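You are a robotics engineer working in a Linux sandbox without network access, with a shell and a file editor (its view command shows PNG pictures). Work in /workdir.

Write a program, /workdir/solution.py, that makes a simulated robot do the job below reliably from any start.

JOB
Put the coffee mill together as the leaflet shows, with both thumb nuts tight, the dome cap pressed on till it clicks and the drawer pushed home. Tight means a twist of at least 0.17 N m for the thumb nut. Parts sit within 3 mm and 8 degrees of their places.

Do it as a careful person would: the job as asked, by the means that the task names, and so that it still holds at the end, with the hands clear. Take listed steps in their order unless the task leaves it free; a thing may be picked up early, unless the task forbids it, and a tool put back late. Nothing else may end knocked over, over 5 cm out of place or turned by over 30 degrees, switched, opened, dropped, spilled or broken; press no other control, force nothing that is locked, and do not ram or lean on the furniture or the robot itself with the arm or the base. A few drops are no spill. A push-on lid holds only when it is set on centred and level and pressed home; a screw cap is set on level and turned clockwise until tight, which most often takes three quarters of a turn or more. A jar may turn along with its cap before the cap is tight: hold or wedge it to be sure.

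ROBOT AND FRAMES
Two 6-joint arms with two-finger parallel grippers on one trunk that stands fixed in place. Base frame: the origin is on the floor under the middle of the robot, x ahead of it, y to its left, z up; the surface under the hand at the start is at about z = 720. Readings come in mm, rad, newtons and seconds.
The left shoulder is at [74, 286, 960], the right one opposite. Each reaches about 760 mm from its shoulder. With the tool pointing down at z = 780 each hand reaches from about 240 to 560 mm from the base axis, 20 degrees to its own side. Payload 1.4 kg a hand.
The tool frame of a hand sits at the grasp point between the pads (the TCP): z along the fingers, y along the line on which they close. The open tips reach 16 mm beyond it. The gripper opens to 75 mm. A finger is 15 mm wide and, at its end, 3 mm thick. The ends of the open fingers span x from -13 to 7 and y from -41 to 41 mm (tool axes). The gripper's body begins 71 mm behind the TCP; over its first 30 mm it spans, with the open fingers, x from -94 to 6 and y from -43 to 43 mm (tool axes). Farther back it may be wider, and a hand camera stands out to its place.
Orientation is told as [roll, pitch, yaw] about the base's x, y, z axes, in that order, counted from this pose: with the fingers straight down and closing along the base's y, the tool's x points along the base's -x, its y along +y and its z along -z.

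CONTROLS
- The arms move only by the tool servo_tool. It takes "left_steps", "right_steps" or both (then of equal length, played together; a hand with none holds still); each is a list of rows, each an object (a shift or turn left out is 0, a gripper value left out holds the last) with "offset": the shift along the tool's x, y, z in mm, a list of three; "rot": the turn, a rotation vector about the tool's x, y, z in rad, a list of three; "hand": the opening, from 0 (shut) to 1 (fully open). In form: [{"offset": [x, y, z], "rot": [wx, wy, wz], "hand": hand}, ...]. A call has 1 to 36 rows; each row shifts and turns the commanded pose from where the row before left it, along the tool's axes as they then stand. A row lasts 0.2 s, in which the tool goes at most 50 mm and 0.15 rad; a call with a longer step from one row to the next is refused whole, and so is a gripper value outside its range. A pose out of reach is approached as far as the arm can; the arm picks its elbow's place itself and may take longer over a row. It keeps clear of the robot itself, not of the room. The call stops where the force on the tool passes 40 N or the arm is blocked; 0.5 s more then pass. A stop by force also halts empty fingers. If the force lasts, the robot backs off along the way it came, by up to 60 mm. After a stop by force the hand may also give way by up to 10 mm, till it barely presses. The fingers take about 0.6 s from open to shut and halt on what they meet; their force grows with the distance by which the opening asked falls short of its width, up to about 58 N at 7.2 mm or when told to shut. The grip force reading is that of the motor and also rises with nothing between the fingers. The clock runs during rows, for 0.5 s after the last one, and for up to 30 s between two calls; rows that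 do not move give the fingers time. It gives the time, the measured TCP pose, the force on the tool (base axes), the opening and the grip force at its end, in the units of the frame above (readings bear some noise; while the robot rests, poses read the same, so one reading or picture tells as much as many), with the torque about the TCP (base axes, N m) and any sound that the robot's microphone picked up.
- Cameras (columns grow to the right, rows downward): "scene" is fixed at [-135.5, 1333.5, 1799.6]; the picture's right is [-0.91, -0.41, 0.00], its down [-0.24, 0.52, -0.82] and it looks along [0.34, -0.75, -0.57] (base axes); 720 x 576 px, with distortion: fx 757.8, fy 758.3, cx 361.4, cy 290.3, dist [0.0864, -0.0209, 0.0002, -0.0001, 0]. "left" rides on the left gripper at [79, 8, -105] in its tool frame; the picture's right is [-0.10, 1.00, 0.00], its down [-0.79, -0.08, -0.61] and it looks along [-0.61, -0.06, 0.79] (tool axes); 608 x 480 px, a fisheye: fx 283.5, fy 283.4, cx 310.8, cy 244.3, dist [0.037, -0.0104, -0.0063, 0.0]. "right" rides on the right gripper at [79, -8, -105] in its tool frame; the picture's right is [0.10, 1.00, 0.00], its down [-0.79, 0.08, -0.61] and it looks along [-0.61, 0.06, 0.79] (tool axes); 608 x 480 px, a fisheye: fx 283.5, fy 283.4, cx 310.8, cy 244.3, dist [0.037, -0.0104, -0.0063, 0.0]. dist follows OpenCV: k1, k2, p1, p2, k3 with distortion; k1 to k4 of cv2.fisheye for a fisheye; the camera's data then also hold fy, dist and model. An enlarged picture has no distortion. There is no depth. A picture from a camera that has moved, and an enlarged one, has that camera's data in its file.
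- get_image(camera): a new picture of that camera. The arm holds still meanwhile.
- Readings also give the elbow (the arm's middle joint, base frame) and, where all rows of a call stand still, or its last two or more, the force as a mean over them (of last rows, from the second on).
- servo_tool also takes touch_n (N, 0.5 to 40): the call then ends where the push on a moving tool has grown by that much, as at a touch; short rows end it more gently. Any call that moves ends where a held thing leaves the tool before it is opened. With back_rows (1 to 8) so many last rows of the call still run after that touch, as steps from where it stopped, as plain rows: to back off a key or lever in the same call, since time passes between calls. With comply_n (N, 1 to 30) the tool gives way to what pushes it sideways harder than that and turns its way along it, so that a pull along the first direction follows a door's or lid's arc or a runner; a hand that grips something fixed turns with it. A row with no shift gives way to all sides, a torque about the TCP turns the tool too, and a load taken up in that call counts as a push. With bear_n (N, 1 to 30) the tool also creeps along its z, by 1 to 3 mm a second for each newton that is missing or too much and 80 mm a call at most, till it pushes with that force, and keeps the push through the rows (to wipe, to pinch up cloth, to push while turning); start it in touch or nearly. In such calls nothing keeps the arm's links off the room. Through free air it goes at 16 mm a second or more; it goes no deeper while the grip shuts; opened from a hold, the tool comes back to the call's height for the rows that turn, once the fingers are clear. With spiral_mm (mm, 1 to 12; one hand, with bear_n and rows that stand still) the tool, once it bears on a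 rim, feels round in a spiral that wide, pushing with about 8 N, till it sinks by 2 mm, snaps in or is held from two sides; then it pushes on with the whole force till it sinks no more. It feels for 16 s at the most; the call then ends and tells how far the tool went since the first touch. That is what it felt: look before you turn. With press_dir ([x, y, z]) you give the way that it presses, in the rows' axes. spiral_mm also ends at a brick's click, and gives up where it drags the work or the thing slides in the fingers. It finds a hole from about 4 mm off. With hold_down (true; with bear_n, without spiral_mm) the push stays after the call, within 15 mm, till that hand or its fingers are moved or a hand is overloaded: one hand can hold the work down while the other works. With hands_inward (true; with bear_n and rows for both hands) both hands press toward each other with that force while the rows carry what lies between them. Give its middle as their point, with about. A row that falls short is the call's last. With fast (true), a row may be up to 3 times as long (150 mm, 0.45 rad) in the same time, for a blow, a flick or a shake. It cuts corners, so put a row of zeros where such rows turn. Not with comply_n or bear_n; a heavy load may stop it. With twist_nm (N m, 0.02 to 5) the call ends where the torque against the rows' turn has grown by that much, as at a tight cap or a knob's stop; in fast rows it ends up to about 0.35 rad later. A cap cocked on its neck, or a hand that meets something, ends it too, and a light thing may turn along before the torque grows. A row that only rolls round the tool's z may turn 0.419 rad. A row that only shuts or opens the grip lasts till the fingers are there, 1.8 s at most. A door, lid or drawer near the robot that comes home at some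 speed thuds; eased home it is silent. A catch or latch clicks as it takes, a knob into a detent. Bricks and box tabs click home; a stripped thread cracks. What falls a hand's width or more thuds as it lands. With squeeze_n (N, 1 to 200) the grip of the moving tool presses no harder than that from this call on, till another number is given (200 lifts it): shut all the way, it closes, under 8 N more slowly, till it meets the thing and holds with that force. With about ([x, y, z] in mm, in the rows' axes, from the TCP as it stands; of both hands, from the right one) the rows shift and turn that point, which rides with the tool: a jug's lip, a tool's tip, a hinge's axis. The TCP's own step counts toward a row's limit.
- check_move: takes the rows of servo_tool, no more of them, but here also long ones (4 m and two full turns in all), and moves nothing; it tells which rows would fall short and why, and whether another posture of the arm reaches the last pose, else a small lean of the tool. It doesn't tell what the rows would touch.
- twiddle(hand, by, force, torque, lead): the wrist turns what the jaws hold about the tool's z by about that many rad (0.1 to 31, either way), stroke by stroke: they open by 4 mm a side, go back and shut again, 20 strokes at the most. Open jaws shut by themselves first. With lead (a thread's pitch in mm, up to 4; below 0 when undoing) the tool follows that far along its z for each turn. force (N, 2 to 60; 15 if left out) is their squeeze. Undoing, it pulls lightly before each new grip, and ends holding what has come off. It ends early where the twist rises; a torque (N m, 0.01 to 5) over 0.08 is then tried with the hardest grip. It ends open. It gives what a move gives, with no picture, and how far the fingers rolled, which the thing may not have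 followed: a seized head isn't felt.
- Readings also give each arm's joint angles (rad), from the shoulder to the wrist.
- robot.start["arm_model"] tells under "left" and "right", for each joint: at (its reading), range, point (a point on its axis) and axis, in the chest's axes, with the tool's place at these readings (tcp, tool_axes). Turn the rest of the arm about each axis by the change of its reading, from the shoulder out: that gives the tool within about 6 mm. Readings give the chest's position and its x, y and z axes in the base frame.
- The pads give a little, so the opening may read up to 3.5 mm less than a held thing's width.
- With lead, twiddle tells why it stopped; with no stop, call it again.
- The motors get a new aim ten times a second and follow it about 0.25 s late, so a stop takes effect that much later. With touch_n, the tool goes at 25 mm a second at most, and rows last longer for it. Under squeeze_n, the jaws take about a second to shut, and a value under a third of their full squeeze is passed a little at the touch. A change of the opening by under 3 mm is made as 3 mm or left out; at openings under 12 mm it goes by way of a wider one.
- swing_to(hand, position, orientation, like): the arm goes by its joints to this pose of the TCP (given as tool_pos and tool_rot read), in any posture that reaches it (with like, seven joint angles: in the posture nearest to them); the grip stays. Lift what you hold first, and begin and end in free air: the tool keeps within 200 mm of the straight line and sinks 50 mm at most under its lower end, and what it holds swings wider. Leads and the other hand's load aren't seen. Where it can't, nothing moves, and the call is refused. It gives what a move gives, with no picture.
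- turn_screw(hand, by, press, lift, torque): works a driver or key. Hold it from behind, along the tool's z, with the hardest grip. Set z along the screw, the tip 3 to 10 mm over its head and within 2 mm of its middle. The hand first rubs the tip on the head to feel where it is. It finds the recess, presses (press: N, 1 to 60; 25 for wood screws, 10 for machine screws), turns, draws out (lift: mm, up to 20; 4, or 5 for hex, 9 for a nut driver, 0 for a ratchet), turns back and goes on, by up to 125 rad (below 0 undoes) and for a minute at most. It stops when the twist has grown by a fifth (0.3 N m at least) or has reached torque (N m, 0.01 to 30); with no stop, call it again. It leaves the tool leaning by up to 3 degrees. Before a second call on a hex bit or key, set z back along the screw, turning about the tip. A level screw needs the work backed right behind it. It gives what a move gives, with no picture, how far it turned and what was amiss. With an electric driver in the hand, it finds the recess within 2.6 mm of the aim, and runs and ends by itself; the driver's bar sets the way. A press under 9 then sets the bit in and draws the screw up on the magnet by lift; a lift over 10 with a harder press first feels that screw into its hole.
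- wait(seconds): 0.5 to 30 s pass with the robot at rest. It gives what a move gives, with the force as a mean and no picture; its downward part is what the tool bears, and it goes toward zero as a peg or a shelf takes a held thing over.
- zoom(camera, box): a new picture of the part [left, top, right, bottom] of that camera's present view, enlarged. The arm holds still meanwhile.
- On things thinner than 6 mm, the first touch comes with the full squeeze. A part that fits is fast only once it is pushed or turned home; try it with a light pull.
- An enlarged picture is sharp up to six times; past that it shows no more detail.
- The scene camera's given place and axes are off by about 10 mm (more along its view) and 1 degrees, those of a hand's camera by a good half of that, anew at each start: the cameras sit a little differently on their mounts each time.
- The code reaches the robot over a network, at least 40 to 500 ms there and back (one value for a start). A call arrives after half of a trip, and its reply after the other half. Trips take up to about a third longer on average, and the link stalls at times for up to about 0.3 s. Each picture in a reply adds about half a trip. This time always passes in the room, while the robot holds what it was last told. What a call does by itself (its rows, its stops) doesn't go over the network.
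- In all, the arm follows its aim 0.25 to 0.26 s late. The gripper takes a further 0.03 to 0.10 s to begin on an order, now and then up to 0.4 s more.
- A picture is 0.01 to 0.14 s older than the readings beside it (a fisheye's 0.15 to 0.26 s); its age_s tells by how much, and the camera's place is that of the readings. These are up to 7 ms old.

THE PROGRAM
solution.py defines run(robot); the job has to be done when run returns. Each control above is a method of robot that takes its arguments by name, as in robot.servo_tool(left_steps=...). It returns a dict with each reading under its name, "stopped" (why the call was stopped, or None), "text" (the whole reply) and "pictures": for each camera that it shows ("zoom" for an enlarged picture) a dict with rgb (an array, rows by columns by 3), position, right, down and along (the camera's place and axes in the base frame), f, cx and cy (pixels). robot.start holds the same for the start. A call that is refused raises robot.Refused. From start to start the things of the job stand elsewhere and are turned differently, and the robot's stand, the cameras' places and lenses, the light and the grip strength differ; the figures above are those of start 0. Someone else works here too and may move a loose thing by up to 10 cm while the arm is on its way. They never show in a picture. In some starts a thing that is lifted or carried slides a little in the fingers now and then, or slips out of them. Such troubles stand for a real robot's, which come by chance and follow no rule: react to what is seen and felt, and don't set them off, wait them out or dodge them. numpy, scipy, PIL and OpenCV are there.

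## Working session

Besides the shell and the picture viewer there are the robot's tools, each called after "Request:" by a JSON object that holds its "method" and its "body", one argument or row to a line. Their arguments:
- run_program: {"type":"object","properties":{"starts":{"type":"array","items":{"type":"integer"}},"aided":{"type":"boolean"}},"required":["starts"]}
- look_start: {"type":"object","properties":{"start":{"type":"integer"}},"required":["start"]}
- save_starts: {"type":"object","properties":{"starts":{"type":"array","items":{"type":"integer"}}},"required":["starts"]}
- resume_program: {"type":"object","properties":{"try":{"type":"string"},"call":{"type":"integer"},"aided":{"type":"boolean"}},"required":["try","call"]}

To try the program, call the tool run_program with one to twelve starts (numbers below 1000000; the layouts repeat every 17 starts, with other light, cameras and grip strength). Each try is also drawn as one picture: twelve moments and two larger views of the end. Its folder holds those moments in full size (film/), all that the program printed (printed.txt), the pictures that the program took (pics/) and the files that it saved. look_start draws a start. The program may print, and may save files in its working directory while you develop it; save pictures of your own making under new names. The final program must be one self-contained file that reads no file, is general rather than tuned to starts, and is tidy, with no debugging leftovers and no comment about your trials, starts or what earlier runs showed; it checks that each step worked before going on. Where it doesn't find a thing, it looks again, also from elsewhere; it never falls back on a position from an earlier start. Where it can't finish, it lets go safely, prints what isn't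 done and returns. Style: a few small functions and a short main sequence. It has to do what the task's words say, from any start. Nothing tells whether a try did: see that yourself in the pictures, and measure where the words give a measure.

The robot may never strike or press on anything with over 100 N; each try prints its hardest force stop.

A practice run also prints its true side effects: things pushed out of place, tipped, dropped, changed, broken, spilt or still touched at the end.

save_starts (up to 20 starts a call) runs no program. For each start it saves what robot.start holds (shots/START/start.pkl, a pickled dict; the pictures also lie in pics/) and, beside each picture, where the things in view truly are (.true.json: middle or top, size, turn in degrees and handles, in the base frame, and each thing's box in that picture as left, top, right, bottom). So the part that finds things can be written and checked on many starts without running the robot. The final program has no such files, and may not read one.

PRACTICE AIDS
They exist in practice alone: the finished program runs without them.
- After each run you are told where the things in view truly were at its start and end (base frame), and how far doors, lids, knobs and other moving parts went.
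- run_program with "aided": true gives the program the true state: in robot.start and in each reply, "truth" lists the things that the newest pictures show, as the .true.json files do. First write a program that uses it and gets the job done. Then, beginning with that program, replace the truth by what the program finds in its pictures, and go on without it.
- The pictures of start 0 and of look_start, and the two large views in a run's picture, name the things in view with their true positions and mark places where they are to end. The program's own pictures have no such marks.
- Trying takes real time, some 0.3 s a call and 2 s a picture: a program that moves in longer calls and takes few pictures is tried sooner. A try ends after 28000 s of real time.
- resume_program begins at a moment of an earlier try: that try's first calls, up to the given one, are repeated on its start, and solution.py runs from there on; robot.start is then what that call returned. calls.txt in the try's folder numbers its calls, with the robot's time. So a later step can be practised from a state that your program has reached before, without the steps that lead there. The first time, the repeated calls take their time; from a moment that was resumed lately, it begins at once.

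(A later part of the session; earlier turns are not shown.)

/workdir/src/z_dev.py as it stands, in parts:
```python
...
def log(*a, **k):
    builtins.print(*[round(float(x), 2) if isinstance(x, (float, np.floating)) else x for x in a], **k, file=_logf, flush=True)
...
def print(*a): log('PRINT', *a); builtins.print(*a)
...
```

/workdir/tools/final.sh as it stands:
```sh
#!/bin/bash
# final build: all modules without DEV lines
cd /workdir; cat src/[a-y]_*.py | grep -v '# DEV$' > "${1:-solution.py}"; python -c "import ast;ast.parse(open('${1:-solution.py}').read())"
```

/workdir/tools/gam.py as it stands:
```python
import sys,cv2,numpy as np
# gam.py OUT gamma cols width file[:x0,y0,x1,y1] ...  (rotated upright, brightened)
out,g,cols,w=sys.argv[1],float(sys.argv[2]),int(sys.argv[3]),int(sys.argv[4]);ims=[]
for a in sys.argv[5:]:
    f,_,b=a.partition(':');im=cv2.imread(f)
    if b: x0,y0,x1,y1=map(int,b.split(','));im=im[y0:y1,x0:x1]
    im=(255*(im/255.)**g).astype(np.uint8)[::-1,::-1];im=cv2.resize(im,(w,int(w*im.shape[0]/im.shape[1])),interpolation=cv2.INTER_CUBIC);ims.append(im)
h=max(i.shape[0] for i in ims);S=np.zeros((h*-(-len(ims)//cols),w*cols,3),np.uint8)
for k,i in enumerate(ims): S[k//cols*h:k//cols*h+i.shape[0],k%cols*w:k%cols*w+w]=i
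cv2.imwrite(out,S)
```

View /workdir/runs/042_start139/film.png

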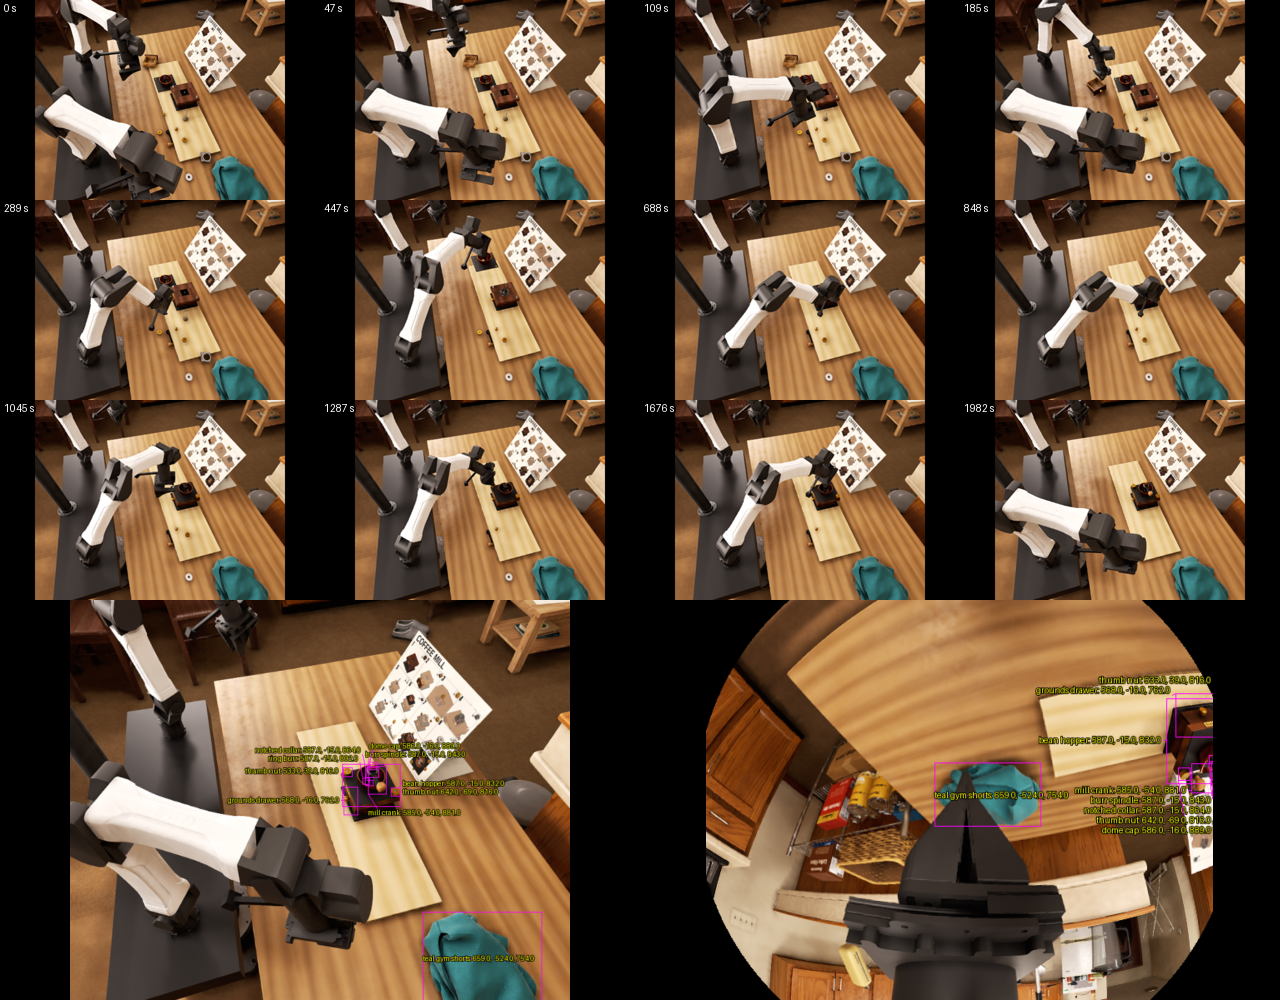

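```bash
cd /workdir/runs/042_start139; python ../../tools/gam.py /tmp/n.png 0.6 4 300 d008_nut.jpg d010_nut.jpg d012_nut.jpg d013_nut.jpg d016_nut.jpg d018_nut.jpg d022_nut.jpg d024_nut.jpg; grep -E "END|nut 0\.[0-9]+ at" log.txt | head -14 | cut -c1-140; grep END log.txt
```

```text
 d8 nut 0.85 at [ -60.4 -229.3  -61.3] lean 180 yaw 175 moved [-5.1  2.4 -2.  -0.  -0.5 -5.7]
 d9 nut 0.91 at [ -61.1 -230.2  -60.9] lean 180 yaw -179 moved [-0.7 -0.8  0.4  0.  -0.   3.7]
 d10 nut 0.92 at [ -61.2 -229.5  -35.7] lean 179 yaw -155 moved [-0.1 -0.4 -0.   0.3 -0.   1.2]
 d11 nut 0.91 at [ -73.4 -248.3  -62.3] lean 90 yaw -36 moved [-0.6  0.9 -1.6 -0.2  1.9  0.4]
 d12 nut 0.92 at [ -73.1 -248.5  -64.3] lean 89 yaw -34 moved [ 0.2 -0.2 -3.7 -0.6 -0.3 -0.1]
 d13 nut 0.87 at [ -73.1 -246.6  -64.7] lean 89 yaw -35 moved [ 0.   1.9 -0.3 -0.2  0.7  0.1]
 d14 nut 0.86 at [ -73.3 -246.   -65.8] lean 89 yaw -34 moved [-0.2  0.6 -1.1 -0.1  0.   0.3]
 d15 nut 0.91 at [ -73.3 -246.   -65.8] lean 89 yaw -35 moved [ 0.  -0.  -0.  -0.3  0.9 -0.1]
 d16 nut 0.97 at [ -73.9 -245.   -43.5] lean 87 yaw -33 moved [ 0.3  0.2  2.1 -0.1  0.1 -0.2]
 d18 nut 0.94 at [-55.6  55.4  33.4] lean 0 yaw 15 moved [-0.3  0.   0.  -0.1 -0.  -0.4]
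 d22 nut 0.94 at [-51.3  54.2  17.5] lean 1 yaw 14 moved [-0.5  0.1  0.   0.1 -0.  -0.2]
 d24 nut 0.92 at [-56.9  54.6  12.4] lean 0 yaw 15 moved [-1.6  0.2  0.  -0.8  0.2 -0.3]
 d26 nut 0.86 at [-55.5  54.5   9.9] lean 1 yaw 13 moved [ 2.4 -0.8 -1.7  0.6 -0.3 -1.4]
 d28 nut 0.86 at [-54.6  54.8  10. ] lean 1 yaw 13 moved [ 0.9  0.3  0.1 -0.4 -0.3 -1.8]
```

View /tmp/n.png

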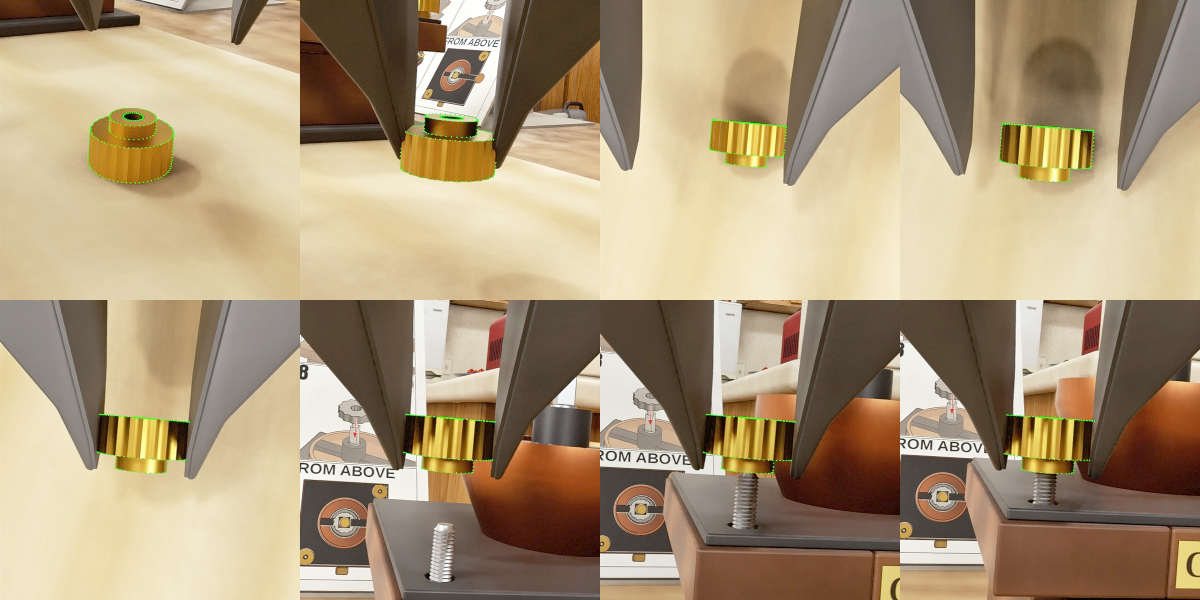

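```bash
cd /workdir; mkdir -p old/v11; cp -r src old/v11/; tools/final.sh old/v11/solution_final.py; cp old/v10/solution_final.py solution.py
cat runs/03[4-9]_*/printed.txt runs/040_*/printed.txt | grep -E "Trying|Checking|Stopping|Not done|While" | sed 's/[0-9]\+/N/g' | sort | uniq -c | sort -rn | cut -c1-150; ls -d runs/03[4-9]_* runs/040_* | wc -l; grep -h -B0 -E "left the|leaves|slipped|dropped" runs/03[4-9]_*/log.txt | cut -c1-200 | head -20
```

```text
     27 Trying again: the hand met something.
     21 Trying again: the nut is not where it was.
     14 Trying again: the crank is not where it was.
      6 Trying again: the nut does not go in.
      5 Trying again: the case is not where it was.
      5 Trying again: the cap is not where it was.
      4 Trying again: the hopper is not where it was.
      4 Checking again: the drawer sticks.
      3 Trying again: the hand does not get round the collar.
      3 Trying again: the drawer is not where it was.
      3 Trying again: the drawer does not go in.
      3 Not done: crank, cap.
      2 Trying again: the spindle lies otherwise than it seemed.
      2 Trying again: the nut is not down.
      2 Trying again: the crank cannot be brought to its seat as it is held.
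      2 Trying again: the collar lies otherwise than it seemed.
      2 Trying again: the bush is not where it was.
      2 Checking again: the drawer is not where it was.
      1 While withdrawing: the hand met something.
      1 Trying again: the spindle has slipped.
      1 Trying again: the nut has slipped.
      1 Trying again: the hand was stopped on its way.
      1 Trying again: the hand does not get round the spindle.
      1 Trying again: the crank has slipped.
      1 Trying again: the collar is not where it was.
      1 Trying again: the cap does not go in.
      1 Trying again: the cap does not click.
      1 Trying again: the burr is not where it was.
      1 Stopping: the crank is nowhere to be seen.
      1 Not done: nut, collar, crank, cap.
62
   #1268 right servo_tool F[-2.  -0.6 -1. ] M[-0.02, 0.0, 0.02] gap 0.0 :: stopped in row 7 (right hand): the held thing left the tool; the commanded pose is now the measured one
--
   #227 right servo_tool F[-0.4  0.7  0.6] M[-0.01, 0.01, 0.01] gap 0.0 :: stopped in row 7 (right hand): the held thing left the tool; the commanded pose is now the measured one
--
   #934 right servo_tool F[0.  0.6 0. ] M[-0.01, 0.0, 0.02] gap 0.0 :: stopped in row 7 (right hand): the held thing left the tool; the commanded pose is now the measured one
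--
PRINT Trying again: the crank has slipped.
--
   #978 right servo_tool F[-0.4 -0.6  0. ] M[0.0, 0.0, -0.01] gap 0.0 :: stopped in row 7 (right hand): the held thing left the tool; the commanded pose is now the measured one
--
   #961 right servo_tool F[ 0.3 -0.4  0.3] M[0.01, 0.0, 0.04] gap 16.2 :: stopped in row 10 (right hand): the held thing left the tool; the commanded pose is now the measured one
--
   #794 right servo_tool F[3.1 1.1 0.2] M[-0.01, 0.09, 0.01] gap 19.4 :: stopped in row 10 (right hand): the held thing left the tool; the commanded pose is now the measured one
--
   #420 left servo_tool F[-0.5 -0.3 -0.1] M[0.03, -0.01, 0.01] gap 0.0 :: stopped in row 6 (left hand): the held thing left the tool; the commanded pose is now the measured one
--
   #332 right servo_tool F[ 1.2  0.8 -1.2] M[0.01, 0.01, 0.02] gap 0.0 :: stopped in row 6 (right hand): the held thing left the tool; the commanded pose is now the measured one
--
PRINT Trying again: the spindle has slipped.
--
```

```bash
cd /workdir; cat tools/audit.py; cat src/d_arm.py
```

```text
# can each part be got from each rest, at random free places, to its seat? (planner only)
exec(open('/workdir/tools/lib.py').read())
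if os.environ.get('OLD'): exec(open('/workdir/old/v10/f_parts.py').read())
rng=np.random.default_rng(int(sys.argv[1]))
stage={0:'found',1:'0drawer',2:'1bush',3:'2burr',6:'5nut',7:'6nut',8:'7collar',9:'8crank'}
for k in map(int,sys.argv[2].split(',')):
  for s in map(int,sys.argv[3].split(',')):
    n=len(make_parts()[k].rests)
    for r in range(1,n):
        if len(sys.argv)>4 and r!=n-1: continue
        shop=restore(None,f'/workdir/runs/039_start{s}/cp_{stage[k]}.pkl'); part=shop.parts[k]; t=time.time()
        if part.local is None: continue
        terrain=shop.terrain(part); c=part.centre()[:2]
        for _ in range(500):
            xy=c*rng.uniform(.6,1)+rng.uniform(-45,45,2)
            T=grounded(part,pose([*xy,0])@spin(Z,rng.uniform(0,7))@part.rests[r]@pose(-part.middle)); P=apply(T,part.points)
            if np.ptp(ground(P))==0 and (terrain.widened[cells(P)][:,1]<ground(P)+1).all(): break
        part.pose=T; out=f'{s} {part.name} lean{lean(T)*57.3:.0f} {xy.round()}:'
        for step in range(6):
            for other in [part,*neighbours(shop,part)]:
                plan=plan_for(shop,other,aside=other is not part)
                if np.isfinite(plan.cost): break
            else: out+=' NO PLAN'; break
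            out+=f' {"" if other is part else "aside "+other.name} {plan.arm.side[0]}{plan.cost:.0f}'
            if plan.place is None: out+=' IN'; break
            other.pose=grounded(other,upright_or_resting(other,plan.place)); out+=f'>{lean(other.pose)*57.3:.0f}'
        print(out,f'({time.time()-t:.0f}s)',flush=True)


# ---------------------------------------------------------------- the arms

OPEN, FIRM = 75., 200
BEND = .4  # with a straighter elbow, the friction in the joints reads as a large force
STIFFNESS = np.array([80, 80, 80, 10, 10, 10]) * 1e3
MOST_BIAS = np.array([12, 12, 20, .07, .07, .07])
EVERY, LEVEL = np.ones(6), np.array([1, 1, 0, 1, 1, 1])
ERROR_SIZES = np.r_[np.full(6, .04), 300, 300, 10, np.full(3, .01)]


def camera_place(picture):
    return pose(picture['position'], np.c_[picture['right'], picture['down'], picture['along']])


def between(A, B, step, angle=.1):
    """Poses along the straight way from A to B."""
    d = diff(B, A)
    count = int(max(1, np.ceil(length(d[:3]) / step), np.ceil(length(d[3:]) / angle)))
    return np.array([nudge(A, d * k / count) for k in range(1, count + 1)])


def lead(q, force):
    """How far the soft joints have to be commanded beyond q for the tool to exert that force."""
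    shifts = forward(q[..., None, :] + 1e-5 * np.eye(6))[..., :3, 3] - forward(q)[..., None, :3, 3]
    return (shifts * force[..., None, :]).sum(-1) / 1e-5 / STIFFNESS


class Arm:
    """One arm with its camera. It learns its joint offsets, its foot's place and its camera's turn from the bench."""

    def __init__(self, robot, side):
        self.robot, self.side, self.reply = robot, side, dict(robot.start)
        self.sign = 1 if side == 'left' else -1
        self.foot = np.array([60, 300 * self.sign, 960.])
        self.errors = np.r_[np.zeros(6), self.foot - [550, 0, 805], np.zeros(3)]
        self.expected = self.errors.copy()
        picture = robot.start['pictures'][side]
        self.lens = inv(self.raw()) @ camera_place(picture)
        self.fisheye = View(picture, np.eye(4))
        self.sightings, self.clicks, self.moving = [], 0, False
        self.reset()

    def reset(self):
        """aim is what the motors were told, goal what was meant by it: they differ by the bias and the force's lead."""
        self.aim, self.goal = self.raw(), joints(pose(-self.foot) @ self.raw())
        self.force, self.bias, self.applied = np.zeros(3), np.zeros(6), np.zeros(9)

    def call(self, name, **arguments):
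        try:
            reply = getattr(self.robot, name)(**arguments)
        except self.robot.Refused as refusal:
            raise Trouble(f'{name} was refused') from refusal
        self.reply.update(reply)
        self.clicks += 'snap' in reply['text'] or 'click' in reply['text']
        self.moving = name in ('servo_tool', 'swing_to')
        return reply

    def read(self, name):
        return np.array(self.reply[f'{self.side}_{name}'], float)

    def raw(self):
        return pose(self.read('tool_pos'), Rotation.from_euler('xyz', self.read('tool_rot')).as_matrix() @ DOWN)

    def gap(self):
        return float(self.read('finger_gap'))

    def angles(self):
        return joints(pose(-self.foot) @ self.raw()) + self.errors[:6]

    def forward(self, q):
        return pose(self.errors[6:9]) @ forward(q)

    def joints(self, T, bend=0.):
        return joints(pose(-self.errors[6:9]) @ T, bend)

    def room(self, T):
        """How far each joint is from its limits at T."""
        q = self.joints(T) - self.errors[:6]
        return np.minimum(q - LIMITS[:, 0], LIMITS[:, 1] - q)

    def reaches(self, T):
        return self.room(T).min(-1) > 0

    def pose(self):
        return self.forward(self.angles())

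    def camera(self):
        """The camera's place in the tool frame."""
        return pose(R=turn(self.errors[9:])) @ self.lens

    def body(self):
        return Shape(fingers(self.gap()), 50), self.pose()

    def aimed(self):
        return self.forward(self.goal + self.errors[:6])

    def play(self, poses, gap=None, forces=None, **options):
        """Commands the poses, one row each. Gives why it stopped early, if it did."""
        extras = np.linspace(self.applied, np.r_[self.force, self.bias], len(poses) + 1)[1:]
        if forces is not None:
            extras[:, :3] = forces
        q = self.joints(np.array([nudge(T, extra[3:]) for T, extra in zip(poses, extras)]), BEND + self.errors[2])
        q = np.clip(q + lead(q, extras[:, :3]) - self.errors[:6], *STOPS.T)
        aims = [self.aim, *(pose(self.foot) @ forward(q))]
        aims = np.concatenate([[self.aim], *(between(A, B, 48, .145) for A, B in zip(aims, aims[1:]))])
        steps = [diff(step, np.eye(4)) for step in inv(aims[:-1]) @ aims[1:]]
        rows = [{'offset': d[:3].tolist(), 'rot': d[3:].tolist()} for d in steps]
        if gap is not None:
            rows[0]['hand'] = float(np.clip(gap / OPEN, 0, 1))
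        for k in range(0, len(rows), 36):
            stopped = self.servo(rows[k:k + 36], **options)
            if stopped:
                return stopped
        self.aim, self.goal, self.applied = aims[-1], self.joints(poses[-1]) - self.errors[:6], extras[-1]

    def servo(self, rows, **options):
        stopped = self.call('servo_tool', **{self.side + '_steps': rows}, **options)['stopped']
        if stopped:
            self.reset()
        return stopped

    def go(self, *poses, step=10, gap=None):
        """Commands straight lines through the poses."""
        corners = [self.aimed(), *poses]
        if self.play(np.concatenate([between(A, B, step) for A, B in zip(corners, corners[1:])]), gap):
            raise Trouble('the hand met something')

    def trim(self, axes=EVERY):
        """Adds what the soft joints left of the last move to the bias, along those axes."""
        self.bias = np.clip(self.bias + .75 * np.multiply(axes, diff(self.aimed(), self.pose())), -MOST_BIAS, MOST_BIAS)

    def settle(self, T, within=.8, tries=5, height=None):
        """Goes straight to T and trims till it is within so much of it, and within height of its height."""
        height = height or 1.6 * within
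        for k in range(tries + 1):
            error = diff(T, self.pose())
            level = abs(error[2]) < height
            if level and length(error[:2]) < within and length(error[3:]) < .015 * max(1, within):
                return True
            if k == tries:
                return False
            if length(diff(T, self.aimed())[:3]) < 4:
                self.trim(LEVEL if level else EVERY)
            self.go(T, step=np.clip(length(error[:3]) / 3, 3, 12))

    def relax(self):
        """Stops pressing."""
        self.force, self.bias = np.zeros(3), np.clip(self.bias, -3, 3) * LEVEL
        self.go(self.pose())

    def resync(self):
        """Sets the commanded pose anew, which is unknown after a stop, by a swing on the spot in free air."""
        angles = Rotation.from_matrix(self.aim[:3, :3] @ DOWN).as_euler('xyz')
        with contextlib.suppress(Trouble):
            self.call('swing_to', hand=self.side, position=self.aim[:3, 3].tolist(), orientation=angles.tolist(),
                      like=self.read('joint angles').tolist())

    def on_track(self):
        error = diff(self.pose(), self.aimed())
        return length(error[:2]) < 16 and abs(error[2]) < 30 and length(error[3:]) < .1

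    def grip(self, gap, squeeze=FIRM):
        self.servo([{'hand': float(np.clip(gap / OPEN, 0, 1))}], squeeze_n=squeeze)

    def look(self, centre=None, radius=0):
        """The whole fisheye picture, or an enlarged one of a ball round centre, once the arm has come to rest."""
        if self.moving:
            before = self.pose()  # DEV
            self.call('wait', seconds=.5)
            log('   creep', diff(self.pose(), before)[:3])  # DEV
        place = self.pose() @ self.camera()
        if centre is None:
            reply = self.call('get_image', camera=self.side)
        else:
            wide = self.fisheye.moved(place)
            half = max(75, radius * wide.focus / length(centre - place[:3, 3]))
            middle = np.clip(wide.project(centre), half, wide.size - half)
            corners = np.clip([middle - half, middle + half], 0, wide.size)
            reply = self.call('zoom', camera=self.side, box=corners.ravel().astype(int).tolist())
        return View(list(reply['pictures'].values())[0], self.pose() @ self.camera())

    def calibrate_camera(self):
        """Finds how the camera sits on the hand from pictures of the fingers."""
        sights = []
        for gap in (25, OPEN):
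            self.grip(gap)
            view = self.look(self.pose()[:3, 3], 62).moved(inv(self.pose()))
            sights.append((view, Shape(fingers(self.gap()), 2), ()))
        sigma = (7, 5, 8, .01, .01, .01)
        starts = [T for view, shape, _ in sights for T, _ in search(view, shape, [np.eye(4)], sigma, (), 4, 20000)]
        T, score = best_fit([refine(sights, T, sigma, np.eye(4), (18, 12, 6, 4)) for T in starts] or [(None, 0)])
        if score > .55:
            self.lens = inv(T) @ self.lens
        return score > .55

    def find_bench(self, covers=()):
        """Looks at the bench and corrects the arm's idea of where it is."""
        view = self.look()
        guesses, sigma = [np.eye(4)], (4, 4, 4, .015, .015, .015)
        if len(self.sightings) < 3:
            sigma = (20, 20, 12, .04, .04, .05)
        if not self.sightings:
            guesses = [pose([x, y, 0]) for x in range(-100, 101, 40) for y in range(-140, 141, 40)]
        T, score = fit(view, BENCH, guesses, sigma, [self.body(), *covers], 6, 6000 * len(guesses[:8]))
        if score > .55:
            self.learn(inv(T) @ view.place)
        return score > .55

    def learn(self, camera):
        self.sightings.append((joints(pose(-self.foot) @ self.raw()), camera))
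        q, cameras = map(np.array, zip(*self.sightings))

        def misfits(e):
            D = pose(e[6:9]) @ forward(q + e[:6]) @ pose(R=turn(e[9:])) @ self.lens @ inv(cameras)
            return np.c_[D[:, :3, 3] / 1.2, Rotation.from_matrix(D[:, :3, :3]).as_rotvec() / .005]

        self.errors = least_squares(lambda e: np.r_[misfits(e).ravel(), (e - self.expected) / ERROR_SIZES],
                                    self.errors, loss='soft_l1', f_scale=2, x_scale=np.minimum(ERROR_SIZES, 10)).x
        return length(misfits(self.errors)[:, :3]) * 1.2
```

```bash
cd /workdir; cat > /tmp/sl.py <<'E'
import glob,re,collections
C=collections.Counter(); N=collections.Counter()
for f in sorted(glob.glob('/workdir/runs/0[1234]*_*/log.txt')):
    last=None
    for l in open(f):
        if l.startswith('PLAN'): last=l.split()[1]; N[last]+=1
        if 'the held thing left' in l: C[last]+=1; 
        if 'the held thing left' in l and last in('drawer','hopper'): print(f[14:28],l[:110])
print(C);print(N)
E
python /tmp/sl.py
```

```text
031_start10/lo    #294 right servo_tool F[-0.8  0.2 -1.6] M[-0.05, 0.01, -0.05] gap 0.0 :: stopped in row 1 (right hand): the
037_start57/lo    #420 left servo_tool F[-0.5 -0.3 -0.1] M[0.03, -0.01, 0.01] gap 0.0 :: stopped in row 6 (left hand): the he
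037_start58/lo    #332 right servo_tool F[ 1.2  0.8 -1.2] M[0.01, 0.01, 0.02] gap 0.0 :: stopped in row 6 (right hand): the h
Counter({'nut': 248, 'burr': 6, 'crank': 4, 'hopper': 3, 'collar': 3, None: 2, 'bush': 1})
Counter({'nut': 172, 'bush': 110, 'crank': 110, 'drawer': 94, 'collar': 87, 'hopper': 86, 'spindle': 83, 'burr': 82, 'cap': 73})
```

```bash
cd /workdir; tools/final.sh; python tools/lint.py solution.py | grep -v 'unused local'; awk 'length>120' solution.py | wc -l; grep -nE "DEV|log\(|checkpoint|note\(|pickle|open\(" solution.py; diff old/v10/solution_final.py solution.py; cmp solution.py old/v11/solution_final.py && echo same
```

```text
longest functions [(36, 'tighten'), (34, 'push_home'), (31, 'search'), (29, 'slide_in'), (27, 'aim_crank'), (25, 'make_parts'), (22, 'scan'), (22, 'refine'), (21, '__init__'), (18, 'play')]
0
247:        levels = np.log(self.rgb.astype(np.float32) + 60)
729c729,733
<     """Places on the pads for the middle of a band of that height: by how low the fingertips come, or fixed."""
---
>     """Places on the pads for the middle of a band of that height: by how low the fingertips come, or fixed.
> 
>     A tilt of over a quarter turn is for a part that lies upside down.
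>     """
>     tilt = tilt - np.pi * np.trunc(tilt / 1.6)
1195c1199,1202
<     """How much of the view the part explains round the guesses, by its edges and its colour, and its pose."""
---
>     """How much of the view the part explains round the guesses, by its edges and its colour, and its pose.
> 
>     Lying upside down counts against a part, except for a nut, which then looks much like an upright one.
>     """
1202c1209
<     score -= .02 * (1 - T[2, 2]) ** 2
---
>     score -= (1 - T[2, 2]) ** 2 * (-.008 if isinstance(part, Nut) else .02)
1439c1446
<     if part.radius < SMALL and level and length(shift[:3]) < 9 and length(shift[3:]) < .29:
---
>     if part.radius < SMALL and level and shift[2] > -9 and length(shift[3:]) < .29:
same
```

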